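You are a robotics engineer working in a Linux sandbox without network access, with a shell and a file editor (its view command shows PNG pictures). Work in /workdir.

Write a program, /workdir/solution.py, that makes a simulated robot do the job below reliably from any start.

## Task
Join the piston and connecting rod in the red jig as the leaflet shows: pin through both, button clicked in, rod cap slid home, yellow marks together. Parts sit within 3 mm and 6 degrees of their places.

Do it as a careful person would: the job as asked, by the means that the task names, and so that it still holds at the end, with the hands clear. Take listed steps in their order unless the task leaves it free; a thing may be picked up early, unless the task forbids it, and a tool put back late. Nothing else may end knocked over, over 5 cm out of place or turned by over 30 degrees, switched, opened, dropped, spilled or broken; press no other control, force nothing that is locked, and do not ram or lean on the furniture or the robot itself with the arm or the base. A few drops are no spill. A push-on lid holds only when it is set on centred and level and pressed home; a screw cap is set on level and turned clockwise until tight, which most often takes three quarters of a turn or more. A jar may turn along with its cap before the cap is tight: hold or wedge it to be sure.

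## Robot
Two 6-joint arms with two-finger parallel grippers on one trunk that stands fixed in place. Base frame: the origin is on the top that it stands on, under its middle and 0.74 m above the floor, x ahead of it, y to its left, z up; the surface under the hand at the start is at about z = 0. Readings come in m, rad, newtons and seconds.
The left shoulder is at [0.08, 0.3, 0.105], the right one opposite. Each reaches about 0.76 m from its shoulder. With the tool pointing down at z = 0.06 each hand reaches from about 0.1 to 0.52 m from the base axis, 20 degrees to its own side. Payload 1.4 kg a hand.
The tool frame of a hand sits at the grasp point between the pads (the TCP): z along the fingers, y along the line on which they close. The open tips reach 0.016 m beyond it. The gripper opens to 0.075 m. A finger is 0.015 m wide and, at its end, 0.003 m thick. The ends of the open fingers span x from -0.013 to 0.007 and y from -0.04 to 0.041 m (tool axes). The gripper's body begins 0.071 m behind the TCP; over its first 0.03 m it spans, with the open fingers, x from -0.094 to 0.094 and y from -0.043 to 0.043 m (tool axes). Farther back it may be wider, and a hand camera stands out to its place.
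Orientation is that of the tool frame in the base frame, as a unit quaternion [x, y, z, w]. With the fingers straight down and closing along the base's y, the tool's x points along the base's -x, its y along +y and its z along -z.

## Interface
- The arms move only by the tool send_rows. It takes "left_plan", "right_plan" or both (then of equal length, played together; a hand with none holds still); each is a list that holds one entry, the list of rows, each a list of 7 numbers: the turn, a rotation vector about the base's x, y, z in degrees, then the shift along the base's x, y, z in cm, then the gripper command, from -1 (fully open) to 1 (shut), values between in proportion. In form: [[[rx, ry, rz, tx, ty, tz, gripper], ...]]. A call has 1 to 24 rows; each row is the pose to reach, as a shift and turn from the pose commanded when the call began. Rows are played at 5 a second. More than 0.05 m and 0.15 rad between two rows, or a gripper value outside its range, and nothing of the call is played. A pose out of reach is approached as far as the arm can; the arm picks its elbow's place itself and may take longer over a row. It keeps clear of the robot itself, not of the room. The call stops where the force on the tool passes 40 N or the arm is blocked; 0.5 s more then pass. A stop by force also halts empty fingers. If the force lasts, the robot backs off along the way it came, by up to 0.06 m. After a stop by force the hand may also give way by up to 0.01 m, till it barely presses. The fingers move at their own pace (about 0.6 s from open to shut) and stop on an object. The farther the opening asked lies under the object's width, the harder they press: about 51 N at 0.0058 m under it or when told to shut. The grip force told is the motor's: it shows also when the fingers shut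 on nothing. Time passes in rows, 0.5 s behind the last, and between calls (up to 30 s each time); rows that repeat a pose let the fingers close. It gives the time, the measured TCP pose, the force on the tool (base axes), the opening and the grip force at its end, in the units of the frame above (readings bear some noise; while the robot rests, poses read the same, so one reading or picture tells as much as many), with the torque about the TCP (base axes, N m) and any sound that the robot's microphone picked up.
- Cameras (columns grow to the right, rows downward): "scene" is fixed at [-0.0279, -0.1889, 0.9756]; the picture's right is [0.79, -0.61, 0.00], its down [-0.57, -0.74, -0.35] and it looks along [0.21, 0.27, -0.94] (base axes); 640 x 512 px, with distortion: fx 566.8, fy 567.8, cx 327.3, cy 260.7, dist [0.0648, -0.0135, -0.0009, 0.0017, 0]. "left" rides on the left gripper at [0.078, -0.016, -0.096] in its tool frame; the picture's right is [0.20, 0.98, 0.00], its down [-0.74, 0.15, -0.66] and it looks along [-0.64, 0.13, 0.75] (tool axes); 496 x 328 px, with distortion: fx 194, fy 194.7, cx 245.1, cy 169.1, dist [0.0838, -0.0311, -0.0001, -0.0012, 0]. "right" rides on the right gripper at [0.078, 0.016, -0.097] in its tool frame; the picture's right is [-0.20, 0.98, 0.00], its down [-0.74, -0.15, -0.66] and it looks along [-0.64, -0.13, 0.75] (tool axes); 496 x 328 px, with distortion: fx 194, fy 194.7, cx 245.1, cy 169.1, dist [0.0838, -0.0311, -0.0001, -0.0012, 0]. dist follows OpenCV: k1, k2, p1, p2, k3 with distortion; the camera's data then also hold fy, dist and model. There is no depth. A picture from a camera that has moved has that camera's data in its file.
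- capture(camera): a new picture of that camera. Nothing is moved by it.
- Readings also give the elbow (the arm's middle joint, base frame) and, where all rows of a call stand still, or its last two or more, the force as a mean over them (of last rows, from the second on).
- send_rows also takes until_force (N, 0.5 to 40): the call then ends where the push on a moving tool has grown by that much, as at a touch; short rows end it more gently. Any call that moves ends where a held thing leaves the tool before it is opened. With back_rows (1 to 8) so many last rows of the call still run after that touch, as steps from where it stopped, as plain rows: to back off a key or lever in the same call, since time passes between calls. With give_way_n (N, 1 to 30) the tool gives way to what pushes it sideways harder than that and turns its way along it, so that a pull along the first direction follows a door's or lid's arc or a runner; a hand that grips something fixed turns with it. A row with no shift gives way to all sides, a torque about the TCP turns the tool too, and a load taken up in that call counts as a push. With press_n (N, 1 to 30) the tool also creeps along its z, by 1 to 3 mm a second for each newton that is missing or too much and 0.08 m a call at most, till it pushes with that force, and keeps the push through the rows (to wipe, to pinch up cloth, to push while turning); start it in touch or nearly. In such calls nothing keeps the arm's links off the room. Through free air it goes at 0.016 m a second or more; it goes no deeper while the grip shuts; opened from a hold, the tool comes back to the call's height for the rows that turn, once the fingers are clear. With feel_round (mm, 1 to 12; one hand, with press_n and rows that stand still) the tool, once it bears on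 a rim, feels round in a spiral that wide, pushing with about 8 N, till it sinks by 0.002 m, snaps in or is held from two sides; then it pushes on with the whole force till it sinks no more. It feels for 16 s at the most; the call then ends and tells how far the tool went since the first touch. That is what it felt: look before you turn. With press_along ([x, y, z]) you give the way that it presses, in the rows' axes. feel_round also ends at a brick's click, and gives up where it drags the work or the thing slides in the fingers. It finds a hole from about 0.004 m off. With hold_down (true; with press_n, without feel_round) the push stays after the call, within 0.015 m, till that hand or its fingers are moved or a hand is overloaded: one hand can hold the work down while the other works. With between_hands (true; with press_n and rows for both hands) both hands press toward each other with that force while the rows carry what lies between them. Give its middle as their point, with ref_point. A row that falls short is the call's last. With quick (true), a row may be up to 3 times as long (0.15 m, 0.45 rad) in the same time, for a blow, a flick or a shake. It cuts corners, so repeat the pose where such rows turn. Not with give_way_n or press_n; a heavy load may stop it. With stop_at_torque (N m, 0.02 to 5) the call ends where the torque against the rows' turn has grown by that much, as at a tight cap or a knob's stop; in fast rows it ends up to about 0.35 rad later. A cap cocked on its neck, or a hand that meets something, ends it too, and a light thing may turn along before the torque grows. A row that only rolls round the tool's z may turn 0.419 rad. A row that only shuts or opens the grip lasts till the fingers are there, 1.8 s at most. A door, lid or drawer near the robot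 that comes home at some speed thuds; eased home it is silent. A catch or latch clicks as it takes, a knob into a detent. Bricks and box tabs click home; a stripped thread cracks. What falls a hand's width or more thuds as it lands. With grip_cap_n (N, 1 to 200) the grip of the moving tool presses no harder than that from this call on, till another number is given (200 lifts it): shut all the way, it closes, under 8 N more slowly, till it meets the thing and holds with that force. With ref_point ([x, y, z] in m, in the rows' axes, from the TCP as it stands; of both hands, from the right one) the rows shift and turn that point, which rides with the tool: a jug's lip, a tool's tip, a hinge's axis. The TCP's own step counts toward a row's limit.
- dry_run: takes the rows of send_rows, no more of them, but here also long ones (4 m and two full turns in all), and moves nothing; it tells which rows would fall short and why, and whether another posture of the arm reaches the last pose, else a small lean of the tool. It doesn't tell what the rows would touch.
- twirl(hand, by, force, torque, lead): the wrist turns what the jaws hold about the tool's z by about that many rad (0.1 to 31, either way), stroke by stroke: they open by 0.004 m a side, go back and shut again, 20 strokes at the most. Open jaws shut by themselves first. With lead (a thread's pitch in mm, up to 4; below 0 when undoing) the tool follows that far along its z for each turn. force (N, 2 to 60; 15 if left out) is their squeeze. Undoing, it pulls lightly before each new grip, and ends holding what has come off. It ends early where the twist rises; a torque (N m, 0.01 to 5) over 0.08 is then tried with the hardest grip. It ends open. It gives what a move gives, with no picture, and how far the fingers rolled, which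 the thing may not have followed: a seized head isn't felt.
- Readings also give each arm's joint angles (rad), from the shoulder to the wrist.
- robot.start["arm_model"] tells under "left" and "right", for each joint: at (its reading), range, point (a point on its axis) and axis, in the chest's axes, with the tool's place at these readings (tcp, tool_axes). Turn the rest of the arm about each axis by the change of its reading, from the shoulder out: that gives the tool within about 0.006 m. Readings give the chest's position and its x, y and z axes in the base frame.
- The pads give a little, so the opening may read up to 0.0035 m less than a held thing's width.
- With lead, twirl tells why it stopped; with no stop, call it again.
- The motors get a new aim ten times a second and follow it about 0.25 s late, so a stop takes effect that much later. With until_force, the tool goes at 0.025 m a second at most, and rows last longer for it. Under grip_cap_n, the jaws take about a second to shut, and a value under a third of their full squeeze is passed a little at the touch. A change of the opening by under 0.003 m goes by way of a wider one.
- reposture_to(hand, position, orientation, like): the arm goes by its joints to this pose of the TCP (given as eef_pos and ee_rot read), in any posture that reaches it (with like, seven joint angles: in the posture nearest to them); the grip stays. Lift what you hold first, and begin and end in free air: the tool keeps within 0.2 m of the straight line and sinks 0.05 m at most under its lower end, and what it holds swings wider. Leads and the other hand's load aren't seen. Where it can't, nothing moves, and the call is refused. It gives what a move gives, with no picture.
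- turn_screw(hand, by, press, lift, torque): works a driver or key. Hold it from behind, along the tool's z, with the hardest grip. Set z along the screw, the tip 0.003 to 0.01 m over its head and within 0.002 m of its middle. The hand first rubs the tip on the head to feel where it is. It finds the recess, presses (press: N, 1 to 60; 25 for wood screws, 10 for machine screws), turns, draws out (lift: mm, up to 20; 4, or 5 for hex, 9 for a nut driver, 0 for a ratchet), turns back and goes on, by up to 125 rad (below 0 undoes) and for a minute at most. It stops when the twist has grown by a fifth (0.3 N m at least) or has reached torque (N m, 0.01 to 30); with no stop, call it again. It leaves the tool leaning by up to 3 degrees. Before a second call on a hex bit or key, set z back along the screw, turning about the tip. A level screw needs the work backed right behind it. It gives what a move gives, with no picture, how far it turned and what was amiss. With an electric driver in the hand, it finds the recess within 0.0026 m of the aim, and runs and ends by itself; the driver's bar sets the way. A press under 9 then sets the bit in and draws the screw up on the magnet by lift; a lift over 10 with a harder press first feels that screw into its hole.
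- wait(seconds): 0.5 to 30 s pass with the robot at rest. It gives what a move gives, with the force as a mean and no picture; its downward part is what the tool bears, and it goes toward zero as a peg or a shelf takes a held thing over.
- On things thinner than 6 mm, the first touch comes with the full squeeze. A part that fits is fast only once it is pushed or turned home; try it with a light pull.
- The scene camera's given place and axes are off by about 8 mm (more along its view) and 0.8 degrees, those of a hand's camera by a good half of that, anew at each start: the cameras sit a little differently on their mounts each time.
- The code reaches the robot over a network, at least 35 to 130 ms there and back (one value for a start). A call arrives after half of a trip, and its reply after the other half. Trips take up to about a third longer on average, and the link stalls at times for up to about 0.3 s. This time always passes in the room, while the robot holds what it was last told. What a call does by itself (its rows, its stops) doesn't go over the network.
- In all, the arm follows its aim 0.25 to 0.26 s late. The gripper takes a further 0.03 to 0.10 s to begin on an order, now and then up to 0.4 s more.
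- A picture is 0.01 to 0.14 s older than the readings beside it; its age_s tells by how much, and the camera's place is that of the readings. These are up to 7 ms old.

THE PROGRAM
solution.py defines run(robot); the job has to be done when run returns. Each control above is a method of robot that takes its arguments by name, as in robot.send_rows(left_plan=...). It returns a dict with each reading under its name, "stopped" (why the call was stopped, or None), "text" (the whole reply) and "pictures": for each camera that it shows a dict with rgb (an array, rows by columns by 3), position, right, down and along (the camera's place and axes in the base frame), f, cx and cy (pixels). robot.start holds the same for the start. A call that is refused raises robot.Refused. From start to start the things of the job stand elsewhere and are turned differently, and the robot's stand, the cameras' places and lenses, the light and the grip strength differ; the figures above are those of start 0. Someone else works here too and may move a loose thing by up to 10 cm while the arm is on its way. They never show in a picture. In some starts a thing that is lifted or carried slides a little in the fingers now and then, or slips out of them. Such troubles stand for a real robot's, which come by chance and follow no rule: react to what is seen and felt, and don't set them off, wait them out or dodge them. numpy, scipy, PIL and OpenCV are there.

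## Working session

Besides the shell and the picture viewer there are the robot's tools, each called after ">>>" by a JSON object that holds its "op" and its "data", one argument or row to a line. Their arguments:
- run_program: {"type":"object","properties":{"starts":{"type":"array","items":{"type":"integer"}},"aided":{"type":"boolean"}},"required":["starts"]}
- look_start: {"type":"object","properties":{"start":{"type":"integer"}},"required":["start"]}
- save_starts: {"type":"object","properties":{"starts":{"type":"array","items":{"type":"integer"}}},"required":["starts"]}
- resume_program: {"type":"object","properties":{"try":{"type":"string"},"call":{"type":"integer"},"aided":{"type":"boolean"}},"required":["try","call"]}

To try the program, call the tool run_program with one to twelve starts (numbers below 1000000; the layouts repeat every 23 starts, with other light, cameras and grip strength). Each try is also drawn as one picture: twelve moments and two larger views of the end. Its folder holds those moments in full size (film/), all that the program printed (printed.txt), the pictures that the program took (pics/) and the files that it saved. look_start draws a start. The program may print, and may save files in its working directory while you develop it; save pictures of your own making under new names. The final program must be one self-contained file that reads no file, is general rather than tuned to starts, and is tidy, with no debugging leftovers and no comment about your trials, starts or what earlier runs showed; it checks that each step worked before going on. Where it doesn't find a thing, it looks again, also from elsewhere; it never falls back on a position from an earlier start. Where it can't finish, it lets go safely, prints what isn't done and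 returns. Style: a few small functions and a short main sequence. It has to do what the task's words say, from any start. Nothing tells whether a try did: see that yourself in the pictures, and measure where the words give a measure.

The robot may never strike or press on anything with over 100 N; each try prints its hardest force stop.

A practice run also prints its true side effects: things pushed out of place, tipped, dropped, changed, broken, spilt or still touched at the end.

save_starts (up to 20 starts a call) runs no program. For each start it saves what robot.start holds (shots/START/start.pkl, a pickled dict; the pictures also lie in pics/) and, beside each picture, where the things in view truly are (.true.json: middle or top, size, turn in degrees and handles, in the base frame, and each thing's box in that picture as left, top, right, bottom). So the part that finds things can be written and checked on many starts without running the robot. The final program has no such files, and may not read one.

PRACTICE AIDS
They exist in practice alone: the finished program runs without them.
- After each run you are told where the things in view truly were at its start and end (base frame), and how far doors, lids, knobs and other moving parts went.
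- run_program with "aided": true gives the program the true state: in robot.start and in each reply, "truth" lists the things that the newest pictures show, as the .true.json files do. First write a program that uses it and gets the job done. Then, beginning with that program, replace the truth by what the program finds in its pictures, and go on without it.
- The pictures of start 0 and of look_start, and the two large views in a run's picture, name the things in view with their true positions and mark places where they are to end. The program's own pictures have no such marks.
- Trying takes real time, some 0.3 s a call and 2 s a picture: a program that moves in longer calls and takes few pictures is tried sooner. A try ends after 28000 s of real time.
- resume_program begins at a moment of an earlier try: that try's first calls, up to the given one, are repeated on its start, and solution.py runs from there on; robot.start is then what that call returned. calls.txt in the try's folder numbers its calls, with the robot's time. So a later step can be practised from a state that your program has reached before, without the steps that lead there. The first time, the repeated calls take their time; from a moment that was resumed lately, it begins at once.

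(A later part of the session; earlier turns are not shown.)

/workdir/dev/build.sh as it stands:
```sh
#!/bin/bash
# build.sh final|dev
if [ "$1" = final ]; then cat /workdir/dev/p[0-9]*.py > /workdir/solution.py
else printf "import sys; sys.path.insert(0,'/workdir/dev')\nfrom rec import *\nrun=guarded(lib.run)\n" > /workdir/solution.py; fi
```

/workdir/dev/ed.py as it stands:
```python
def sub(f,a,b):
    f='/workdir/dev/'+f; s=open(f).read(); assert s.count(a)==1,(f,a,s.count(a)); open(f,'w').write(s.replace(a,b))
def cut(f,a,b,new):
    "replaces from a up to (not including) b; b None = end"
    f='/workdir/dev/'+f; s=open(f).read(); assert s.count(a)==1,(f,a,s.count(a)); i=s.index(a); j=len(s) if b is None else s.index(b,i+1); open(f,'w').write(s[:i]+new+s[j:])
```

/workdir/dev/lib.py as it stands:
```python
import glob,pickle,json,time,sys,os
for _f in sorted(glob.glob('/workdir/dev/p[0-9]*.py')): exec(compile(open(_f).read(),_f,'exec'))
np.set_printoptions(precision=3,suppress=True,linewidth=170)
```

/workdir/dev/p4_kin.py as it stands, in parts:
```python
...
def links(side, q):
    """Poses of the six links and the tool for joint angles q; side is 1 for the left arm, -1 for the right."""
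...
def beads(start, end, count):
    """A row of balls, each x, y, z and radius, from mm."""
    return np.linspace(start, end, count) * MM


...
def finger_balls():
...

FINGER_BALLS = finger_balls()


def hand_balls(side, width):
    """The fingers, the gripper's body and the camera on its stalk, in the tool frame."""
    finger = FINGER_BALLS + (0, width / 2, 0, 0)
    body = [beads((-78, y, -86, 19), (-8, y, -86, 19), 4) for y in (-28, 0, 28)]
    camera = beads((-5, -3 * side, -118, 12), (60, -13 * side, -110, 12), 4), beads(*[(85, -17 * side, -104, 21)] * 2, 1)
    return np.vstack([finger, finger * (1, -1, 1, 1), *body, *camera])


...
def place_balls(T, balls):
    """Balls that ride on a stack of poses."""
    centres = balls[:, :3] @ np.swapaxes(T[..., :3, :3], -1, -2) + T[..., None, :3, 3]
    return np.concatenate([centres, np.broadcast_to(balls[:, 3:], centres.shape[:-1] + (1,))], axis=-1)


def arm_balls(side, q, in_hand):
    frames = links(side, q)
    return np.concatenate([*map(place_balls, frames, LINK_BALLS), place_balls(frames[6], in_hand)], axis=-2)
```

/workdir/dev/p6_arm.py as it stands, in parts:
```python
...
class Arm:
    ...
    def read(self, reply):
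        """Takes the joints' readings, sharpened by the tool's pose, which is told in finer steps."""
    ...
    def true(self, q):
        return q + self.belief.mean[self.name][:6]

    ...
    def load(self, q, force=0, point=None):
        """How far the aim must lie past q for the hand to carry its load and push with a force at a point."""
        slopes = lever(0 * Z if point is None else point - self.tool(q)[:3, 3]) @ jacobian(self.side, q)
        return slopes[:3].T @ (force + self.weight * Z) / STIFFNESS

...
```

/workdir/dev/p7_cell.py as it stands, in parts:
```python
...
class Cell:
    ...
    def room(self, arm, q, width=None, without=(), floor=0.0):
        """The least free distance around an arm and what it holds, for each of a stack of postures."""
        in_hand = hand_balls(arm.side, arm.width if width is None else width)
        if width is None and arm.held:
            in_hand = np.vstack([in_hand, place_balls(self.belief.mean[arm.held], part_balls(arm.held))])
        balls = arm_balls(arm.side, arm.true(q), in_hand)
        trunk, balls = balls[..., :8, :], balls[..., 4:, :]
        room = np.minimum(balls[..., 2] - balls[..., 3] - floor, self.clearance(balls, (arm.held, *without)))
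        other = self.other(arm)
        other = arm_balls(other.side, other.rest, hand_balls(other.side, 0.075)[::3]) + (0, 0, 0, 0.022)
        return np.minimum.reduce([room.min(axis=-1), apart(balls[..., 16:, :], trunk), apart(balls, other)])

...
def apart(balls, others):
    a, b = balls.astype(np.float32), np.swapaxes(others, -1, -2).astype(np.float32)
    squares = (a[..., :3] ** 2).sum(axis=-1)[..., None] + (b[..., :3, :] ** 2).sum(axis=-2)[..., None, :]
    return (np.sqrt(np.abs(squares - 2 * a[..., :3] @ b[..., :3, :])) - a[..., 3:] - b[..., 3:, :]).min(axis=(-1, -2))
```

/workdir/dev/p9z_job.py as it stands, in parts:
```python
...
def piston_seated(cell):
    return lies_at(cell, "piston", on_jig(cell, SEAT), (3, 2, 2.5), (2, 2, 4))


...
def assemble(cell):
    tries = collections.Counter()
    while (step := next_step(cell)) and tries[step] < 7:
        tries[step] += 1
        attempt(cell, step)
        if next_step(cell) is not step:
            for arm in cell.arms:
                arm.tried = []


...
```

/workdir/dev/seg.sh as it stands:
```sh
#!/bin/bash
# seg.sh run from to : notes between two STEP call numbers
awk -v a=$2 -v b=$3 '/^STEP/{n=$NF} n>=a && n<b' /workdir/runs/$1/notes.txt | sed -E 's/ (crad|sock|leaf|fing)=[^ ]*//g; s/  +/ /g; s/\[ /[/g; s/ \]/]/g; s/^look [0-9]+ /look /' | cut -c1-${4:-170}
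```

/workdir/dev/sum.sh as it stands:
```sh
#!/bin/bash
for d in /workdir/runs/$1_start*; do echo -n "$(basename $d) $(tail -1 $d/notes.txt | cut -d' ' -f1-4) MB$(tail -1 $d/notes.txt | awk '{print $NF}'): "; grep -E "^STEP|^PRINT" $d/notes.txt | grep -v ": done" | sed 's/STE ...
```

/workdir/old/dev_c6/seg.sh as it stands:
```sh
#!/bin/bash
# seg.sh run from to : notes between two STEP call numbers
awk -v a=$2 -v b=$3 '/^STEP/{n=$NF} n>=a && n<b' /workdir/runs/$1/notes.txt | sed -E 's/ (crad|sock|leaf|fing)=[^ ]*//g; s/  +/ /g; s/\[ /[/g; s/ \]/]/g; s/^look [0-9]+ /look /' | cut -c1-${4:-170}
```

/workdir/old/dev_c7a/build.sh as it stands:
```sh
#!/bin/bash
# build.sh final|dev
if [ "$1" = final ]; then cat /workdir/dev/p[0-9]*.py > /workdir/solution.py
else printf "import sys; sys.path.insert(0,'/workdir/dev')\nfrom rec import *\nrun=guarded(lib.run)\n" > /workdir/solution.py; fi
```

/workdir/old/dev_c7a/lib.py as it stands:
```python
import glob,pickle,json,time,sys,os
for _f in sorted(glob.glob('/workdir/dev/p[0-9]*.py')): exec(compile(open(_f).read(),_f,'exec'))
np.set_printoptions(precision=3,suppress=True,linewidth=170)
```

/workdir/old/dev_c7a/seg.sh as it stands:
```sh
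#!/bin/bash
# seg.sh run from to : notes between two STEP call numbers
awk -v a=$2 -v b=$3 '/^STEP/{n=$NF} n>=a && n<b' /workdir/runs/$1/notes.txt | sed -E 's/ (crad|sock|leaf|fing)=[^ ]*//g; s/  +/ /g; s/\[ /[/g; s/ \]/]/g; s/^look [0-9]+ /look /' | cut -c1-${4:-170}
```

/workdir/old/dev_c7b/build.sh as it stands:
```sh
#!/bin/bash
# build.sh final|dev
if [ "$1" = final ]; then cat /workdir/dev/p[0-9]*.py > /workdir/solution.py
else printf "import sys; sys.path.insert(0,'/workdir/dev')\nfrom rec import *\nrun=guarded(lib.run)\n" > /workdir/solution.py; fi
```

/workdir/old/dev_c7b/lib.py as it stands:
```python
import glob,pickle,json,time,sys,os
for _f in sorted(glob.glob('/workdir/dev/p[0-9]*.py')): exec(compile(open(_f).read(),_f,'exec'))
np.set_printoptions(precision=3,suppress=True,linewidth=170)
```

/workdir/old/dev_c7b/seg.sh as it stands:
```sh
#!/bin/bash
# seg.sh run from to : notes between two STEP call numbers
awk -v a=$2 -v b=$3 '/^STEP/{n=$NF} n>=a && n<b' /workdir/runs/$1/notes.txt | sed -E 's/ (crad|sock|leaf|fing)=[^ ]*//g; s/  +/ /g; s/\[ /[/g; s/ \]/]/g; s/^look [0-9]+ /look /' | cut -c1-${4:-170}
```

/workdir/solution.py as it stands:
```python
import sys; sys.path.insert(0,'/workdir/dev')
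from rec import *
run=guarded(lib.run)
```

```bash
cd /workdir/dev; ./seg.sh 021_start45 50 115 200 | grep -v "^look" | head -70; echo; ./seg.sh 021_start40 145 194 220
```

```text
STEP seat_piston call 50
take piston left lean 8 open 64 c53 piston [0.322 0.399 0.038] tilt 3 | true off [-15. 7. -0.] tilt 1
 width 43.7 in hand [-0.4 0. -2.3 0. -2.2 0.]
 arrive() c65 at [0.3 -0.6 46.6] [0.6 -0.1 -0.6] F[0.8 1.1 0.] w43.7 
 go((0,0,32),None) c66 at [1.6 0.4 33.] [0.4 -0.2 -0.2] F[-0.4 -0.8 0.6] w43.7 
 line_up((0,0,32),1.2) c70 at [0.7 -0.4 32.7] [0.1 0.2 -0.5] F[-0.2 0.4 -3.4] w43.7 
 go((0,0,13),None) c71 at [0.8 -0.2 13.1] [-0.2 0. 0.1] F[-1. 0. 1.1] w43.7 
 line_up((0,0,13),0.8) c73 at [0.6 -0.2 13.4] [-0.1 0.2 -0.1] F[0.4 -0.8 -3.5] w43.7 
 go((0,0,-3),(0,0,0)) c74 at [0.8 -0.1 1.] [-0. -0. 0.1] F[-0.7 -1.2 5.5] w43.7 
 go((-4,0,-2),(-1,0,-2)) c75 at [-0.9 0. 0.9] [0.1 -0.3 0.3] F[3.1 -6.4 4.1] w43.7 
 let_go(0.051000000000000004,) c78 at [0. 0. 0.] [-0. 0. -0.] F[1.2 1. -3.9] w63.6 
after c83: piston [-25.4 0.8 51.] [-0. 2.7 0.3] 
STEP seat_piston call 83
take piston left lean 10 open 64 c85 piston [0.25 0.143 0.051] tilt 3 | true off [-5. 4. -1.] tilt 0
 width 43.7 in hand [0.6 0. -0.3 0. 8.7 0.]
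 arrive() c96 at [0.8 0.5 51.1] [0.1 0.1 -0.2] F[3.5 -6.2 0.9] w43.7 
 go((0,0,32),None) c97 at [1. 0.6 33.7] [0.3 -0.1 -0.1] F[3.4 -4.4 0.7] w43.7 
 line_up((0,0,32),1.2) c99 at [0.6 0.4 32.5] [0.2 0.3 -0.9] F[-3.5 1.4 -3.9] w43.7 
 go((0,0,13),None) c100 at [0.8 -0.5 14.] [-0.2 -0.2 -0.7] F[0. -0.6 1.6] w43.7 
 line_up((0,0,13),0.8) c105 at [0.6 -0.2 13.4] [0.1 0. -0.2] F[1.5 -0.5 -1.9] w43.7 
 go((0,0,-3),(0,0,0)) c106 at [0.2 -0.3 0.7] [0. -0.1 -0.1] F[-0.3 -1.9 6.1] w43.7 
 go((-4,0,-2),(-1,0,-2)) c107 at [-0.8 -0.2 1.1] [-0. -0.8 0.3] F[2.6 -6. 5.2] w43.7 
 let_go(0.051000000000000004,) c110 at [0. 0. 0.] [-0. 0. -0.] F[0.8 1. -3.8] w63.6 
after c115: piston [-25.6 0.6 51.2] [-0. -0. -0.1] 

STEP insert_pin call 145
look left c147 jig=0.52/0.7/0 rod=0.61/0.6/1 cap=0.59/0.8/1 butt=0.72/1.0/1 pin=0.65/1.0/0 pist=0.61/0.4/1
take pin left lean 20 open 37 c147 pin [0.161 0.078 0.024] tilt 0 | true off [-2. 1. 0.] tilt 0
look left c149 jig=0.50/0.7/0 rod=0.55/0.7/1 pin=0.65/1.0/0
 width 17.7 in hand [-0.4 0. 0.7 0. -5.8 0.]
look left c154 jig=0.46/0.7/1 rod=0.44/0.3/0 pin=0.70/0.8/0 pist=0.49/0.4/1
look left c157 jig=0.66/0.4/0 rod=0.57/0.6/1 cap=0.30/1.0/1 pin=0.81/0.8/0 pist=0.43/0.9/1
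 arrive() c157 at [1.2 -0.4 52.1] [0.3 0.3 -0.1] F[2.8 -2.3 2.9] w17.7 
 go((0,0,28),None) c158 at [0.2 -1.7 28.2] [0. 0.2 -0.1] F[3.7 -2.4 2.9] w17.7 
look left c159 jig=0.64/0.4/1 rod=0.59/0.5/1 cap=0.55/1.0/1 pin=0.78/0.8/0 pist=0.46/0.9/1
 line_up((0,0,28),0.8) c160 at [-0.3 -0.5 28.2] [0.2 0.4 -0.7] F[0.9 -0.2 -1.1] w17.7 
 go((0,0,-3),(0,0,0)) c161 at [-0.3 0.5 0.4] [0.5 -0. -0.1] F[3. -0.3 4.4] w17.7 
 let_go() c163 at [0. 0. 0.] [-0. 0. -0.] F[-4.1 -0.5 -4.3] w36.7 
look left c166 pist=0.46/0.9/1
after c166: piston [-26.2 0.2 51.7] [-0.2 0.7 -0.7] rod [-26.8 0.2 50.8] [0.1 -0.1 0.] pin [-26.3 -0.1 81.6] [0.5 -0.3 0.] rod[82. -0. -1.]t0 pin[3. -0. 31.]t1
STEP push_pin call 166
look left c168 jig=0.63/0.3/0 rod=0.61/0.8/1 pist=0.55/0.8/2 pin=0.67/0.8/0
 go((0,0,9),None) c169 at [-0.9 -1.2 9.9] [0.1 -0. 0.3] F[4.3 -0.4 3.2] w8.3 
look left c170 jig=0.62/0.4/0 rod=0.59/0.7/0 pist=0.59/0.8/1 pin=0.80/0.7/0
 line_up((0,0,9),1.2) c172 at [-0.8 -0.5 9.] [-0.2 0. 0.4] F[-0.8 0. -2.4] w8.3 
 go((0,0,-3),(0,0,0)) c173 at [-0.7 0.7 -1.6] [0.1 0.2 -0.] F[3.6 -1. 3.] w8.3 
 go((0,0,(-32.34492260418897)),(0,0,0)) c174 at [-0.5 -0.3 -29.7] [0.4 0.1 -0.] F[3.9 0. 5.3] w8.3 
 press((0,0,-12),) c176 at [-1.1 -0.6 -29.8] [0.3 0.1 0.] F[-1. 1.2 2.5] w8.1 
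look left c179 pist=0.45/0.9/1
look left c181 jig=0.67/0.3/0 pist=0.51/1.0/1
after c181: piston [-26.3 0.1 51.7] [-0.2 0.6 -0.7] rod [-26.8 0.2 50.9] [0. -0.1 -0.] pin [-27.1 -0.3 59.] [0.5 -1. -0.] rod[82. -0. -1.]t0 pin[4. -0. -1.]t0
STEP push_pin call 181
look left c184 jig=0.51/0.5/0 rod=0.58/0.6/0 pist=0.48/0.9/1 pin=0.30/0.6/1
 go((0,0,9),None) c185 at [-0.2 0.6 9.5] [0.3 -0.1 0.1] F[4.6 -0.4 2.6] w9.3 
look left c186 jig=0.54/0.5/1 rod=0.62/0.5/0 cap=0.58/1.0/0 pist=0.48/0.8/1 pin=0.32/0.5/1
 line_up((0,0,9),1.2) c186 at [-0.6 0.5 9.2] [0.2 -0. -0.] F[4.6 -0.4 2.6] w9.3 
 go((0,0,-3),(0,0,0)) c187 at [0.3 1.3 -2.3] [0.3 -0.1 -0.] F[0.9 1.1 2.9] w9.3 
 go((0,0,(-9.313149066371915)),(0,0,0)) c188 at [0.1 1.6 -4.7] [0.4 -0.1 0.1] F[1.4 0.5 9.8] w9.2 
 press((0,0,-12),) c190 at [-0.4 1.9 -4.3] [0.4 -0.2 0.2] F[-1.8 0.2 2.3] w9.2 
look left c194 pist=0.48/0.9/0
after c194: piston [-26.3 0.1 51.7] [-0.1 0.5 -0.7] rod [-26.8 0.2 50.9] [0.1 -0.1 -0.] pin [-26.3 0.1 51.7] [-0.1 0.5 -0.7] rod[82. -0. -1.]t0 pin[4. -0. -1.]t0
```

```bash
cd /workdir/dev; cat > /tmp/e.py <<'E'
from ed import *
sub('p7_cell.py','''        balls = arm_balls(arm.side, arm.true(q), in_hand)
        trunk, balls = balls[..., :8, :], balls[..., 4:, :]
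''','''        balls = arm_balls(arm.side, arm.true(q), in_hand)
        trunk, balls = balls[..., :8, :], balls[..., 4:, :]
        roots = place_balls(links(arm.side, arm.true(q))[6], ROOT_BALLS)
''')
sub('p7_cell.py','''        return np.minimum.reduce([room.min(axis=-1), apart(balls[..., 16:, :], trunk), apart(balls, other)])''',
'''        return np.minimum.reduce([room.min(axis=-1), apart(balls[..., 16:, :], trunk), apart(roots, trunk), apart(balls, other)])''')
sub('p4_kin.py','''FINGER_BALLS = finger_balls()
''','''FINGER_BALLS = finger_balls()

# The roots of the open fingers, with the berth that the robot keeps between them and itself.
ROOT_BALLS = np.vstack([beads((-80, y, -61, 22), (0, y, -58, 25), 5) for y in (-51, 51)])
''')
sub('p9z_job.py','(3, 2, 2.5), (2, 2, 4))','(3, 2, 2.5), (2.5, 4, 4))')
sub('p9z_job.py','tries[step] < 7','tries[step] < 9')
E
./r /tmp/e.py; cat t21.py | head -50
```

```text
"planner on the true layouts"
import lib
from t10 import *
def layout(s):
    st=pickle.load(open(f'/workdir/shots/{s}/start.pkl','rb'))
    class Rb: start=st; Refused=ValueError
    cell=Cell(Rb()); f='/workdir/dev/jigs/%d.npy'%s
    if not os.path.exists(f):
        J=None
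        for g in sorted(glob.glob(f'/workdir/runs/*_start{s}/cp_*.pkl')):
            d=pickle.load(open(g,'rb'))
            if 'jig' in d['known']: J=d['belief'].mean['jig']
        if J is None:
            for g in sorted(glob.glob(f'/workdir/runs/01[5-9]_start{s}/rec.pkl')):
                L=pickle.load(open(g,'rb'))['looks']
                if L and 'jig' in L[-1]['things']: J=L[-1]['things']['jig']
        if J is None:
            v=View(st['pictures']['scene'])
            for n,sd in (('left',1),('right',-1)): v.cover(arm_balls(sd,np.array(st[n+'_joint angles'])[JOINTS],hand_balls(sd,.075)))
            v.screens=[(FIXTURES,FLAT)]; v.balance(np.median(v.bench_colours(),axis=0))
            for r in search(v,'jig',blobs(v,KINDS['jig'],.28*X,.36,3))[:1]:
                J=max((Fit(v,KINDS['jig'].shape,T,spread((10,10,.1),(.1,.1,2)),T) for T in [r.T@pose((x,0,0)) for x in np.linspace(-.05,.05,15)]),key=lambda f:f.merit).T
        np.save(f,J if J is not None else np.zeros((4,4)))
    J=np.load(f)
    if not J.any(): return None
    J=pose((*J[:2,3],0),np.arctan2(J[1,0],J[0,0])*Z); t=truths(s)
    def put(n,T): cell.belief.put(n,T,spread(1,1)); cell.known.append(n)
    put('jig',J)
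    for n,(p,_,_) in FURNITURE.items(): put(n,J@pose(np.array(p)*MM))
    if 'leaflet' in t: x=t['leaflet']; L=pose((*x['centre'][:2],0),x['yaw']*DEG*Z)@pose((0,-.05,0)); cell.belief.mean['leaflet']=L
    for n in PARTS:
        x=t.get(NAMES[n])
        if not x: print(s,'no',n); continue
        A=spin(Z,x['yaw']+90*(n=='pin'))@spin(X if n=='piston' and x['centre'][2]>.03 else Y,x['tilt']*(x['tilt']>6)); T=resting(KINDS[n].shape,[A])[0]
        put(n,moved(T,(x['centre']-carry(T,KINDS[n].shape.middle))*(1,1,0)))
    cell.choose_rests(); return cell
if __name__=='__main__':
  for s in map(int,sys.argv[1:]):
    cell=layout(s)
    if not cell: print(s,'no jig'); continue
    J=cell.where('jig'); o=f'{s}: '
    for n,g,fin in (('piston',(-28,0,50.5),(-31,0,50.5)),('rod',(20,0,50.3),(-31,0,50.3)),('pin',(-31,0,80.5),None),('button',(-31,0,84),(-31,0,81)),('cap',(159,0,50.3),(111,0,50.3))):
        if n not in cell.known: continue
        t0=time.time(); o+=f' | {n[:3]} '
        try:
            for k in range(5):
                a,b,done=plan(cell,n,J@pose(np.array(g)*MM)); le=lambda h:angle((h.pose@h.grip)[:3,2],-Z)
                o+=f"{a.arm.name[0].upper()}{le(a):.0f}/{le(b):.0f}"+(f"o{(min(a.opening,b.opening)-a.width)*1000:.0f}" if min(a.opening,b.opening)-a.width<.015 else '')+' '
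                if done: break
                T=b.pose
```

```bash
cd /workdir/dev; cat > t40.py <<'E'
from lib import *
rows=pickle.load(open('/tmp/sc.pkl','rb'))
def own(r):
    sd=1 if r[5][1]>0 else -1
    B=arm_balls(sd,r[8],hand_balls(sd,0.045))
    return apart(place_balls(links(sd,r[8])[6],ROOT_BALLS),B[:8])*1000
for r in rows:
    if r[2]=='body': print(r[0],r[1],round(own(r)))
print(); seen=set()
for o,r in sorted([(own(r),r) for r in rows if not r[2] and r[6]<60],key=lambda r:r[0]):
    if (r[0],r[1]//15) in seen: continue
    seen.add((r[0],r[1]//15)); print(r[0],r[1],round(o))
    if len(seen)>10: break
E
./r t40.py; (./r t21.py 0 1 2 3 4 5 6 7 8 9 10 11 > /tmp/a.txt 2>&1 &  ./r t21.py 12 13 14 15 16 17 18 19 20 21 22 > /tmp/b.txt 2>&1; wait); cat /tmp/a.txt /tmp/b.txt | cut -c1-220
```

```text
019_start2 238 135
020_start1 191 135
020_start15 196 71
020_start15 205 50
020_start9 203 98
020_start9 211 108
021_start18 109 20
021_start18 247 -14
021_start18 253 -8
021_start18 259 -10
021_start18 266 -6
021_start18 272 -17

020_start8 367 -2
021_start18 259 -2
021_start18 272 -2
021_start18 76 -1
021_start18 246 3
020_start15 169 6
021_start18 286 9
020_start8 357 9
021_start18 31 9
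021_start42 49 14
020_start15 54 18
0:  | pis L10/10 (0s) | rod L0/0 (0s) | pin L20/20 (0s) | but L10/10 (1s) | cap R0/0 (0s)
1:  | pis L10/10 L10/10 (0s) | rod R10/10 (0s) | pin L0/0 L40/50 L10/10 (2s) | but R0/0 L40/30 L20/20 (3s) | cap R0/0 (0s)
2:  | pis L33/10 (0s) | rod R0/0 (0s) | pin R20/20 (0s) | but L10/10 (1s) | cap R0/0 R0/0 (1s)
3:  | pis L10/10 (0s) | rod L10/10 (0s) | pin R20/20 (0s) | but R20/20 (0s) | cap R0/0 (0s)
4:  | pis L2/40 L10/10 (1s) | rod L0/0 (0s) | pin L30/30 (1s) | but R0/0 L20/20 (2s) | cap L0/0 (0s)
5:  | pis L10/10 (0s) | rod L0/0 (0s) | pin R0/0 L20/20 (3s) | but R40/35 L30/40 L20/20 (4s) | cap R10/10 (0s)
6:  | pis L0/0 (0s) | rod L10/10 (0s) | pin R30/30 (0s) | but R0/0 L20/20 (3s) | cap L0/0 (0s)
7:  | pis L10/10 L10/10 (0s) | rod L0/0 (0s) | pin L30/30o12 (5s) | but L20/20o12 L20/20 (4s) | cap R0/0 (0s)
8:  | pis L8/20 L10/10 (0s) | rod R10/10 (0s) | pin L20/20 (0s) | but R0/0 L10/10 (3s) | cap R0/0 (0s)
9:  | pis R20/20 (0s) | rod R0/0 (0s) | pin R0/0 R40/50 (3s) | but R40/35 R40/30 L20/20 (6s) | cap R30/30 R0/0 (1s)
10:  | pis L10/10 (0s) | rod L0/0 L10/10 (0s) | pin L10/10 L40/50 L10/10 (3s) | but R0/0 L20/20 (3s) | cap R0/0 (0s)
11:  | pis L0/0 (0s) | rod R0/0 (0s) | pin R20/20 (0s) | but R20/20 (0s) | cap R10/10o12 R0/0 (1s)
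12:  | pis L10/10 L10/10 (1s) | rod L10/10 (0s) | pin R30/30 (0s) | but L20/20 (0s) | cap R0/0 (0s)
13:  | pis L20/20 (0s) | rod R0/0 (0s) | pin R40/50o12 R10/10 (2s) | but R10/10 (0s) | cap R0/0 (0s)
14:  | pis L0/0 L10/10 (0s) | rod L10/10 (0s) | pin L20/20 (0s) | but L10/10 (1s) | cap R0/0 (0s)
15:  | pis L10/10 (0s) | rod L0/0 (0s) | pin R20/20 (1s) | but R13/30 L20/20 (2s) | cap R0/0 (0s)
16:  | pis L18/10 (0s) | rod L0/0 (0s) | pin L20/20 (1s) | but R0/0 L10/10 (3s) | cap L0/0 (0s)
17:  | pis L0/0 L10/10 (0s) | rod L0/0 (0s) | pin L20/20 (1s) | but L10/10 (1s) | cap R0/0o12 (0s)
18:  | pis L35/55 L50/40 (1s) | rod R10/10 (0s) | pin R30/30 (0s) | but R30/45 L40/30 L20/20 (4s) | cap R0/0 (0s)
19:  | pis L10/10 (0s) | rod L10/10 (0s) | pin R0/0 L20/20 (2s) | but L20/20 (0s) | cap R0/0 R0/0 (1s)
20:  | pis R10/10 (0s) | rod R0/0 (0s) | pin R30/30 (2s) | but R20/20 (2s) | cap R30/30o12 (0s)
21:  | pis L20/20 (0s) | rod L0/0 (0s) | pin L20/20 (0s) | but L20/20 (1s) | cap L0/0 L0/0 (1s)
22:  | pis L10/10 (0s) | rod L10/10 (0s) | pin R30/30 (0s) | but L0/0 (4s) | cap R20/20o7 R0/0 (1s)
```

```bash
cd /workdir/dev; ./build.sh dev
cp -r /workdir/dev /workdir/old/dev_c8a 2>/dev/null
```

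```text
(no output)
```

>>> {"op": "run_program", "data": {
  "starts": [95,104,105,106,112,115]
}}

```text
start 95: the program ran to its end; ended at 750 s after 253 calls; force stops 0; side effects: none; picture: runs/022_start95/film.png
truly, at the start (base frame, m): piston middle [0.247, 0.175, 0.038], turned -84.0 degrees; connecting rod middle [0.385, 0.109, 0.01], turned 78.0 degrees; gudgeon pin middle [0.305, -0.389, 0.024], turned -126.0 degrees; rod cap middle [0.114, -0.124, 0.01], turned -121.0 degrees; pin button middle [0.362, -0.178, 0.008], turned -139.0 degrees; scraper ring carton middle [0.623, 0.439, 0.04], turned -96.0 degrees; leaflet middle [0.593, 0.052, 0.133], turned -91.0 degrees; scraper ring carton middle [0.623, 0.532, 0.04], turned -86.0 degrees; rod nut carton middle [0.624, -0.537, 0.027], turned -87.0 degrees; rod nut carton middle [0.608, -0.625, 0.027], turned -86.0 degrees; scraper ring carton middle [0.62, 0.625, 0.04], turned -87.0 degrees
truly, at the end (base frame, m): piston middle [0.255, 0.09, 0.052], turned -90.0 degrees; connecting rod middle [0.255, 0.008, 0.051], turned -90.0 degrees; rod cap middle [0.256, -0.068, 0.052], turned -90.0 degrees; pin button middle [0.255, 0.086, 0.083], turned 10.0 degrees

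start 104: the program ran to its end; ended at 766 s after 268 calls; force stops 0; side effects: none; picture: runs/022_start104/film.png
truly, at the start (base frame, m): piston middle [0.402, 0.256, 0.038], turned 36.0 degrees; connecting rod middle [0.378, 0.017, 0.01], turned -88.0 degrees; gudgeon pin middle [0.304, -0.181, 0.024], turned 15.0 degrees; rod cap middle [0.399, -0.152, 0.01], turned -28.0 degrees; pin button middle [0.25, -0.15, 0.008], turned -148.0 degrees; rod nut carton middle [0.613, -0.399, 0.027], turned -88.0 degrees; scraper ring carton middle [0.623, 0.489, 0.04], turned -96.0 degrees; rod nut carton middle [0.624, -0.487, 0.027], turned -87.0 degrees; leaflet middle [0.588, 0.014, 0.133], turned -86.0 degrees; rod nut carton middle [0.608, -0.575, 0.027], turned -86.0 degrees; scraper ring carton middle [0.623, 0.582, 0.04], turned -86.0 degrees; scraper ring carton middle [0.62, 0.675, 0.04], turned -87.0 degrees
truly, at the end (base frame, m): piston middle [0.255, 0.14, 0.052], turned -90.0 degrees; connecting rod middle [0.255, 0.058, 0.051], turned -90.0 degrees; rod cap middle [0.255, -0.018, 0.052], turned -90.0 degrees; pin button middle [0.255, 0.136, 0.083], turned -177.0 degrees

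start 105: the program ran to its end; ended at 771 s after 290 calls; force stops 0; side effects: none; picture: runs/022_start105/film.png
truly, at the start (base frame, m): piston middle [0.147, -0.009, 0.038], turned -175.0 degrees; connecting rod middle [0.379, -0.115, 0.01], turned -73.0 degrees; gudgeon pin middle [0.195, -0.482, 0.009], turned -89.0 degrees; rod cap middle [0.403, -0.419, 0.01], turned 172.0 degrees; pin button middle [0.156, -0.513, 0.008], turned -39.0 degrees; leaflet middle [0.588, -0.181, 0.133], turned -86.0 degrees; scraper ring carton middle [0.623, 0.289, 0.04], turned -96.0 degrees; scraper ring carton middle [0.623, 0.382, 0.04], turned -86.0 degrees; scraper ring carton middle [0.62, 0.475, 0.04], turned -87.0 degrees; rod nut carton middle [0.613, -0.599, 0.027], turned -88.0 degrees
truly, at the end (base frame, m): piston middle [0.255, -0.06, 0.052], turned -90.0 degrees; connecting rod middle [0.255, -0.142, 0.051], turned -90.0 degrees; rod cap middle [0.256, -0.218, 0.052], turned -90.0 degrees; pin button middle [0.255, -0.064, 0.083], turned 30.0 degrees

start 106: the program ran to its end; ended at 868 s after 302 calls; force stops 0; side effects: none; picture: runs/022_start106/film.png
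truly, at the start (base frame, m): piston middle [0.303, 0.415, 0.038], turned 168.0 degrees; connecting rod middle [0.347, 0.22, 0.01], turned -83.0 degrees; gudgeon pin middle [0.361, -0.081, 0.024], turned 155.0 degrees; rod cap middle [0.396, -0.258, 0.01], turned 11.0 degrees; pin button middle [0.176, 0.007, 0.008], turned -175.0 degrees; rod nut carton middle [0.613, -0.399, 0.027], turned -88.0 degrees; leaflet middle [0.577, -0.069, 0.133], turned -87.0 degrees; scraper ring carton middle [0.623, 0.489, 0.04], turned -96.0 degrees; rod nut carton middle [0.608, -0.575, 0.027], turned -86.0 degrees; scraper ring carton middle [0.623, 0.582, 0.04], turned -86.0 degrees; scraper ring carton middle [0.62, 0.675, 0.04], turned -87.0 degrees
truly, at the end (base frame, m): piston middle [0.255, 0.14, 0.052], turned -90.0 degrees; connecting rod middle [0.255, 0.058, 0.051], turned -90.0 degrees; rod cap middle [0.256, -0.018, 0.052], turned -90.0 degrees; pin button middle [0.255, 0.136, 0.083], turned 98.0 degrees

start 112: the program ran to its end; ended at 629 s after 249 calls; force stops 0; side effects: none; picture: runs/022_start112/film.png
truly, at the start (base frame, m): piston middle [0.159, -0.121, 0.038], turned 15.0 degrees; connecting rod middle [0.318, -0.046, 0.01], turned 131.0 degrees; gudgeon pin middle [0.514, -0.575, 0.024], turned -128.0 degrees; rod cap middle [0.548, -0.328, 0.01], turned -49.0 degrees; pin button middle [0.402, -0.361, 0.008], turned 133.0 degrees; scraper ring carton middle [0.307, 0.362, 0.04], turned -51.0 degrees; leaflet middle [0.609, -0.044, 0.133], turned -57.0 degrees
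truly, at the end (base frame, m): piston middle [0.294, -0.145, 0.052], turned -45.0 degrees; connecting rod middle [0.352, -0.203, 0.051], turned -45.0 degrees; gudgeon pin middle [0.296, -0.148, 0.051], turned -134.0 degrees; rod cap middle [0.405, -0.257, 0.052], turned -45.0 degrees; pin button middle [0.296, -0.148, 0.083], turned 29.0 degrees; scraper ring carton middle [0.307, 0.362, 0.04], turned -51.0 degrees

start 115: the program ran to its end; ended at 771 s after 269 calls; force stops 0; side effects: none; picture: runs/022_start115/film.png
truly, at the start (base frame, m): piston middle [0.299, 0.383, 0.038], turned -102.0 degrees; connecting rod middle [0.324, 0.192, 0.01], turned -76.0 degrees; gudgeon pin middle [0.293, -0.118, 0.024], turned 116.0 degrees; rod cap middle [0.263, -0.201, 0.01], turned -110.0 degrees; pin button middle [0.273, -0.024, 0.008], turned 71.0 degrees; rod nut carton middle [0.563, -0.349, 0.027], turned -88.0 degrees; leaflet middle [0.531, 0.108, 0.133], turned -88.0 degrees; rod nut carton middle [0.574, -0.437, 0.027], turned -87.0 degrees; rod nut carton middle [0.558, -0.525, 0.027], turned -86.0 degrees; scraper ring carton middle [0.573, 0.539, 0.04], turned -96.0 degrees; scraper ring carton middle [0.573, 0.632, 0.04], turned -86.0 degrees
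truly, at the end (base frame, m): piston middle [0.205, 0.19, 0.052], turned -90.0 degrees; connecting rod middle [0.205, 0.108, 0.051], turned -90.0 degrees; rod cap middle [0.205, 0.032, 0.052], turned -90.0 degrees; pin button middle [0.205, 0.186, 0.083], turned -18.0 degrees; rod nut carton middle [0.563, -0.349, 0.027], turned -88.0 degrees; rod nut carton middle [0.574, -0.437, 0.027], turned -87.0 degrees; rod nut carton middle [0.558, -0.525, 0.027], turned -86.0 degrees
Setback: the rod is not under the hand.
Setback: the left arm was held up: stopped in row 1 (left hand): the held thing left the tool; the commanded pose is now the measured one.
To report: the rod slipped from the fingers and was dropped.
```

```bash
cd /workdir/dev; ./sum.sh 022
```

```text
022_start104 wall 1416 cpu 269 MB528: survey@0;find_parts@21;seat_piston@52;lay_rod@98;slide_rod@121;insert_pin@156;insert_button@185;push_button@208;lay_cap@220;slide_cap@243;retire@267;
022_start105 wall 1404 cpu 221 MB535: survey@0;find_parts@31;seat_piston@60;lay_rod@103;slide_rod@123;insert_pin@166;insert_button@203;push_button@232;lay_cap@243;slide_cap@264;retire@289;
022_start106 wall 1585 cpu 313 MB533: survey@0;find_parts@18;seat_piston@49;lay_rod@104;slide_rod@129;insert_pin@163;insert_button@186;push_button@213;lay_cap@222;slide_cap@248;slide_cap@272;retire@300;
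022_start112 wall 1151 cpu 157 MB507: survey@0;find_parts@20;seat_piston@48;lay_rod@86;slide_rod@106;insert_pin@132;push_pin@156;insert_button@171;lay_cap@197;slide_cap@222;retire@247;
022_start115 wall 1424 cpu 272 MB540: survey@0;find_parts@21;seat_piston@51;lay_rod@83;!the rod is not under the hand.;lay_rod@103;!stopped in row 1 (left hand): the held ;PRINT To report: the rod slipped from th;lay_rod@125;slide_rod@146;insert_pin@173;insert_button@196;lay_cap@217;slide_cap@241;retire@267;
022_start95 wall 1345 cpu 231 MB523: survey@0;find_parts@19;seat_piston@51;lay_rod@79;slide_rod@107;insert_pin@136;insert_button@163;push_button@191;lay_cap@205;slide_cap@228;retire@252;
```

View /workdir/runs/022_start115/film.png

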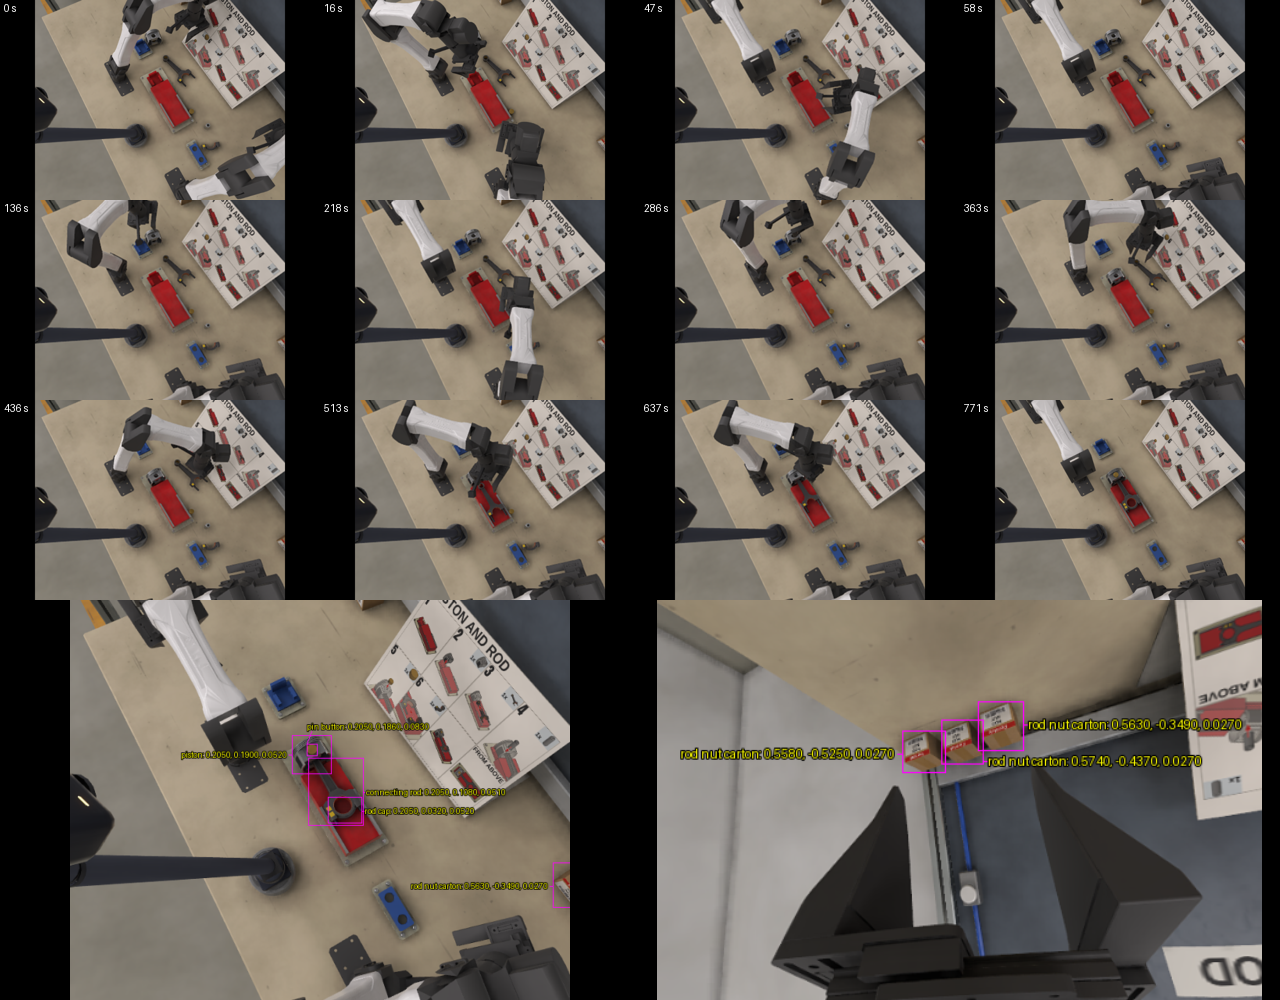

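```bash
cd /workdir/dev; cat > t41.py <<'E'
from lib import *
import re
C=collections.Counter()
for d in sorted(glob.glob('/workdir/runs/%s_start*'%sys.argv[1])):
    R=pickle.load(open(d+'/rec.pkl','rb')); steps=[(int(b),a) for a,b in re.findall(r'STEP (\w+) call (\d+)',open(d+'/notes.txt').read())]
    o=[]
    for i,(k,kw,r) in enumerate(R['calls']):
        if r.get('heard'): o.append(f"{[a for b,a in steps if b<i][-1]}@{i}:{r['heard']}")
    print(d.split('/')[-1],o)
E
./r t41.py '02[12]'; ./seg.sh 022_start106 248 300 200 | grep -v "^look"; ./seg.sh 022_start115 83 146 200 | head -50
```

```text
021_start10 ['insert_button@290:snap']
021_start18 ['push_button@329:snap']
021_start39 ['push_button@228:snap']
021_start40 ['push_button@224:snap']
021_start42 ['insert_button@207:snap']
021_start45 ['push_button@290:snap']
022_start104 ['push_button@215:snap']
022_start105 ['push_button@239:snap']
022_start106 ['push_button@218:snap']
022_start112 ['insert_button@192:snap', 'insert_button@193:pop', 'insert_button@194:snap']
022_start115 ['insert_button@213:snap']
022_start95 ['push_button@201:snap']
STEP slide_cap call 248
take cap right lean 9 open 30 c248 cap [0.244 -0.065 0.051] tilt 1
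 width 10.9 in hand [0.3 0. 0.3 0. 0.4 0.]
 go((37,0,3),(0,0,1)) c255 at [40.4 -2.5 3.4] [-1.2 -0. -0.4] F[-0.4 -2.6 -2.] w10.7 
 line_up((37,0,3),0.7) c260 at [38.1 -0.7 3.6] [-0.2 0.2 -0.3] F[1.3 -1.5 0.] w10.5 
 go((35,0,-1),(0,0,-0.5)) c261 at [37.1 -0.5 2.4] [0.1 -0. -0.1] F[1.2 -3.2 6.6] w10.5 
 go((23,0,-1),(-1.5,0.0,-1)) c262 at [31.3 -1.8 1.4] [-0.3 -1.2 0.1] F[-3.5 -10.2 2.4] w10.5 
 go((23,4,-1),(-1.5,1.5,-1)) c263 at [30.5 0.3 -0.7] [-0.4 -1.7 0.1] F[-4.7 -7.5 2.1] w10.5 
 go((23,-4,-1),(-1.5,-1.5,-1)) c264 at [30.6 0.2 0.1] [-0.3 -1.2 -0.1] F[8.8 0.4 5.6] w10.5 
 go((23,4,-1),(-1.5,1.5,-1)) c265 at [30.8 1.6 -0.8] [-0.2 -1.4 0.3] F[-7. -9.2 1.4] w10.5 
 go((23,-4,-1),(-1.5,-1.5,-1)) c266 at [30.4 0.3 -0.1] [0.1 -1.4 0.1] F[9.4 0.8 4.6] w10.5 
 go((42,0,0),(1,0,0)) c267 at [41.4 1.8 -0.5] [0.9 -0.3 -0.1] F[4.1 7.2 1.5] w10.5 
 let_go(0.051000000000000004,) c269 at [0. 0. 0.] [-0. -0. -0.] F[-0.9 1.6 -4.8] w29.6 
after c272: piston [-26. -0.2 51.7] [-0.5 -0.6 -0.8] rod [-26.3 0. 50.9] [0.1 -0.2 -0.2] pin [-26.7 -0. 52.] [-0.2 -0.1 -0.2] button [-26.4 0.2 82.4] [0.1 -0.3 -179.5] cap [153.6 0.2 50.8] [0.2 -0.1 0
STEP slide_cap call 272
take cap left lean 10 open 30 c272 cap [0.248 -0.059 0.051] tilt 0
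 width 9.4 in hand [-0.2 0. 1.7 0. -3.4 0.]
 go((37,0,3),(0,0,1)) c283 at [41.3 2. 0.4] [1.2 -0.1 -0.7] F[4.3 -9.9 2.4] w9.4 
 line_up((37,0,3),0.7) c288 at [39.1 0.5 1.4] [1.3 1. -0.3] F[1.7 -3.7 -1.5] w9.4 
 go((35,0,-1),(0,0,-0.5)) c289 at [37.1 1.4 0.3] [0.8 -0.1 -0.2] F[3.3 -9.6 4.] w9.4 
 go((23,0,-1),(-1.5,0.0,-1)) c290 at [27.6 1.4 -0.4] [1.1 -0.4 -0.5] F[3.9 -9.3 4.2] w9.2 
 go((-3,0,0),(-2,0,0)) c291 at [-0.8 1.8 0.1] [0.8 -0.1 -0.3] F[2.7 -9.3 3.3] w9.2 
 press((-8,0,-1),) c293 at [-1.1 1.9 -0.1] [1. 0.2 -0.6] F[-1.5 3.1 -0.6] w9.2 
 press((-14,0,-1),) c295 at [-0.9 1.2 0.] [1. 0.2 -0.6] F[-0.2 0.4 0.3] w9.4 
 let_go(0.051000000000000004,) c298 at [0. 0. 0.] [-0. -0. -0.] F[-0.2 0.7 -4.1] w30.3 
after c300: piston [-26. -0. 51.6] [-0.4 -0.5 -0.6] rod [-26.4 0. 50.9] [0.1 -0.2 -0.2] pin [-26.7 -0. 52.] [-0.2 -0.1 -0.2] button [-26.3 0.2 82.2] [-0.3 -0.1 -179.5] cap [112.2 0.3 50.7] [0.1 0.1 -0
STEP lay_rod call 83
look left c86 jig=0.71/0.3/0 rod=0.65/0.8/2 pist=0.59/0.8/1
take rod left lean 0 open 40 c86 rod [0.314 0.194 0.009] tilt 0
look left c89 jig=0.59/0.3/2 rod=0.03/0.9/0 pist=0.59/0.6/0
look left c92 rod=0.02/0.9/1 pist=0.55/0.3/1
look left c94 rod=0.04/1.0/8 pist=0.48/0.6/0
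relocate rod c94
look left c96 jig=0.67/0.3/1 pist=0.57/0.8/1
confirm False c96 rod [0.314 0.194 0.01] tilt 0
look scene c98 jig=0.53/0.8/0 pist=0.46/1.0/0 cap=0.63/1.0/1 pin=0.70/1.0/2
look left c101 jig=0.55/0.3/1 pist=0.56/0.9/0
look left c103
confirm True c103 rod [0.351 0.149 0.008] tilt 0
PRINT Setback: the rod is not under the hand.
after c103: piston [-25.7 0.3 51.1] [-0.3 0.4 -0.2] 
STEP lay_rod call 103
look left c105 rod=0.67/1.0/0
take rod left lean 0 open 40 c105 rod [0.351 0.149 0.008] tilt 0
look left c108 jig=0.55/0.3/1 rod=0.60/0.9/0
 width 21.4 in hand [-1.1 0. 2.1 0. 7.4 0.]
look left c113 jig=0.58/0.4/0 butt=0.70/0.9/0 rod=0.27/0.4/1
PRINT Setback: the left arm was held up: stopped in row 1 (left hand): the held thing left the tool; the commanded pose is now the measured one.
PRINT To report: the rod slipped from the fingers and was dropped.
relocate rod c117
look left c119 jig=0.60/0.4/1 pist=0.60/0.8/2
look left c121 jig=0.68/0.5/0 pist=0.73/0.3/0 cap=0.47/0.9/2 pin=0.67/1.0/3
look left c123 jig=0.72/0.5/1 pist=0.66/0.8/1
look left c125 jig=0.67/0.8/1 pist=0.57/0.9/1
confirm True c125 rod [0.354 0.147 0.008] tilt 1
after c125: piston [-25.7 0.4 51.2] [-0.4 0.3 -0.1] 
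STEP lay_rod call 125
look left c127 jig=0.55/0.4/1 pist=0.63/0.6/0 rod=0.57/0.9/0
take rod left lean 1 open 40 c127 rod [0.354 0.147 0.009] tilt 1
look left c129 jig=0.53/0.3/1 rod=0.58/0.9/1
 width 21.8 in hand [0.6 0. 1.2 0. -4.5 0.]
look left c134 jig=0.57/0.4/4 butt=0.68/0.9/0 rod=0.82/0.3/2
look left c136 jig=0.73/0.4/1 butt=0.70/0.4/0 rod=0.77/0.3/0
 arrive() c136 at [-2.3 0.8 50.9] [0.1 0.3 0.4] F[1.5 0.4 -0.9] w21.8 
 go((0,0,12),None) c137 at [0.7 -1.9 13.] [-0. -0.1 -0.] F[0.1 -0.8 0.6] w21.8 
look left c138 jig=0.76/0.3/1 rod=0.79/0.3/0
 line_up((0,0,12),1) c140 at [0.3 -0.2 13.] [0.3 0. 0.2] F[0.3 0.1 -2.5] w21.8 
 go((0,0,-3),(0,0,0)) c141 at [1.4 -0.7 0.1] [0.4 -0.2 -0.3] F[0. -0.8 3.1] w21.8 
 let_go(0.051000000000000004,) c143 at [0. 0. 0.] [-0. 0. 0.] F[-0.4 0.4 -4.5] w39.7 
look left c146 jig=0.66/0.5/1 pist=0.60/0.7/0 butt=0.79/0.3/0 pin=0.82/1.0/0 rod=0.67/0.9/1
after c146: piston [-25.7 0.4 51.2] [-0.3 0.3 -0.1] rod [22. -0.2 51.2] [-0.1 -0.2 -0.3] 
```

```bash
cd /workdir/dev; cat > /tmp/x.py <<'E'
from lib import *
R=pickle.load(open('/workdir/runs/022_start112/rec.pkl','rb'))
for i in (191,192,193,194,195,196,197):
    k,kw,r=R['calls'][i]; print(i,k,list(r.keys()) if i in(192,196,197) else '', repr(r.get('heard')))
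print(R['calls'][193][2]['text'][:900])
S=collections.Counter()
for f in glob.glob('/workdir/runs/0[12]*/rec.pkl'):
    try: R=pickle.load(open(f,'rb'))
    except Exception: continue
    for k,kw,r in R.get('calls',[]):
        if r.get('heard'): S[k,r['heard']]+=1
print(S)
E
./r /tmp/x.py; ./seg.sh 022_start112 171 197 200 | grep -v "^look"
```

```text
191 send_rows  None
192 send_rows ['stopped', 'text', 'time_s', 'left_eef_pos', 'left_ee_rot', 'left_contact_force', 'left_mean force', 'left_torque', 'left_gripper_width', 'left_gripper_force', 'left_joint angles', 'left_elbow', 'right_eef_pos', 'right_ee_rot', 'right_contact_force', 'right_mean force', 'right_torque', 'right_gripper_width', 'right_gripper_force', 'right_joint angles', 'right_elbow', "right joints allow a turn about the tool's z of", 'chest position', 'chest axes', 'heard', 'wall'] 'snap'
193 send_rows  'pop'
194 send_rows  'snap'
195 send_rows  None
196 send_rows ['stopped', 'text', 'time_s', 'left_eef_pos', 'left_ee_rot', 'left_contact_force', 'left_torque', 'left_gripper_width', 'left_gripper_force', 'left_joint angles', 'left_elbow', 'right_eef_pos', 'right_ee_rot', 'right_contact_force', 'right_torque', 'right_gripper_width', 'right_gripper_force', 'right_joint angles', 'right_elbow', "right joints allow a turn about the tool's z of", 'chest position', 'chest axes', 'wall'] None
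197 capture ['stopped', 'text', 'taken', 'wall'] None
time_s: 514.8
left_eef_pos: [0.2257, 0.3039, 0.248]
left_ee_rot: [0.001, 0.953, 0.01, 0.302]
left_contact_force: [-0.1, 0.9, 0.2]
left_torque: [0.01, 0.0, 0.02]
left_gripper_width: 0.075
left_gripper_force: 0.1
left_joint angles: [-0.007, -0.637, 0.0, 1.798, 1.368, 1.585, -0.012]
left_elbow: [-0.0769, 0.2991, 0.317]
right_eef_pos: [0.295, -0.1444, 0.0982]
right_ee_rot: [0.921, -0.39, 0.006, -0.021]
right_contact_force: [-0.6, 1.3, -0.3]
right_torque: [-0.05, -0.01, -0.06]
right_gripper_width: 0.0213
right_gripper_force: 53.7
right_joint angles: [0.738, -0.016, 0.0, 1.946, 1.166, 1.564, -1.602]
right_elbow: [0.0723, -0.2891, 0.3691]
right joints allow a turn about the tool's z of: [3.84, -0.349]
chest position: [0.0002, -0.0001, 0.105]
chest axes: [[1.0, 0.0, 0.0], [0.0, 1.0, 0.0], [0.0, 0.0, 1.0]]
heard: pop
Counter({('send_rows', 'snap'): 31, ('send_rows', 'thud'): 1, ('send_rows', 'pop'): 1})
STEP insert_button call 171
take button right lean 0 open 41 c173 button [0.394 -0.364 0.006] tilt 0
 width 21.3 in hand [-0.6 0. 0.9 0. -1.3 0.]
 arrive() c184 at [-0.4 0.8 54.] [1.3 -0.1 0.1] F[-0.1 -0.5 -3.6] w21.3 
 go((0,0,10),None) c185 at [0.2 -0.4 12.1] [-0.1 -0.1 -0.1] F[0.6 0.4 3.2] w21.3 
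 line_up((0,0,10),0.8) c190 at [-0.2 0.1 10.8] [-0.7 -0.7 1.1] F[-1. -1.1 -2.1] w21.3 
 go((0,0,-3),(0,0,0)) c191 at [-1.4 0.2 3.] [0.8 -0.4 0.6] F[3. 4.8 5.5] w21.3 
 press((0,0,-7),) c193 at [-3.1 0.2 -0.4] [0.4 0.1 0.7] F[-0.6 1.3 -0.3] w21.3 SNAP
 let_go() c195 at [0. 0. 0.] [-0. -0. -0.] F[-0.8 -1. -4.3] w41.4 SNAP
after c197: piston [-26.7 0.2 51.3] [0.1 0.1 -0.2] rod [-27.1 0.1 51.] [0.2 0. -0.1] pin [-26.7 0.2 51.3] [0.1 0.1 -0.2] button [-27.2 0.1 81.4] [0.4 0.2 0.7] 
```

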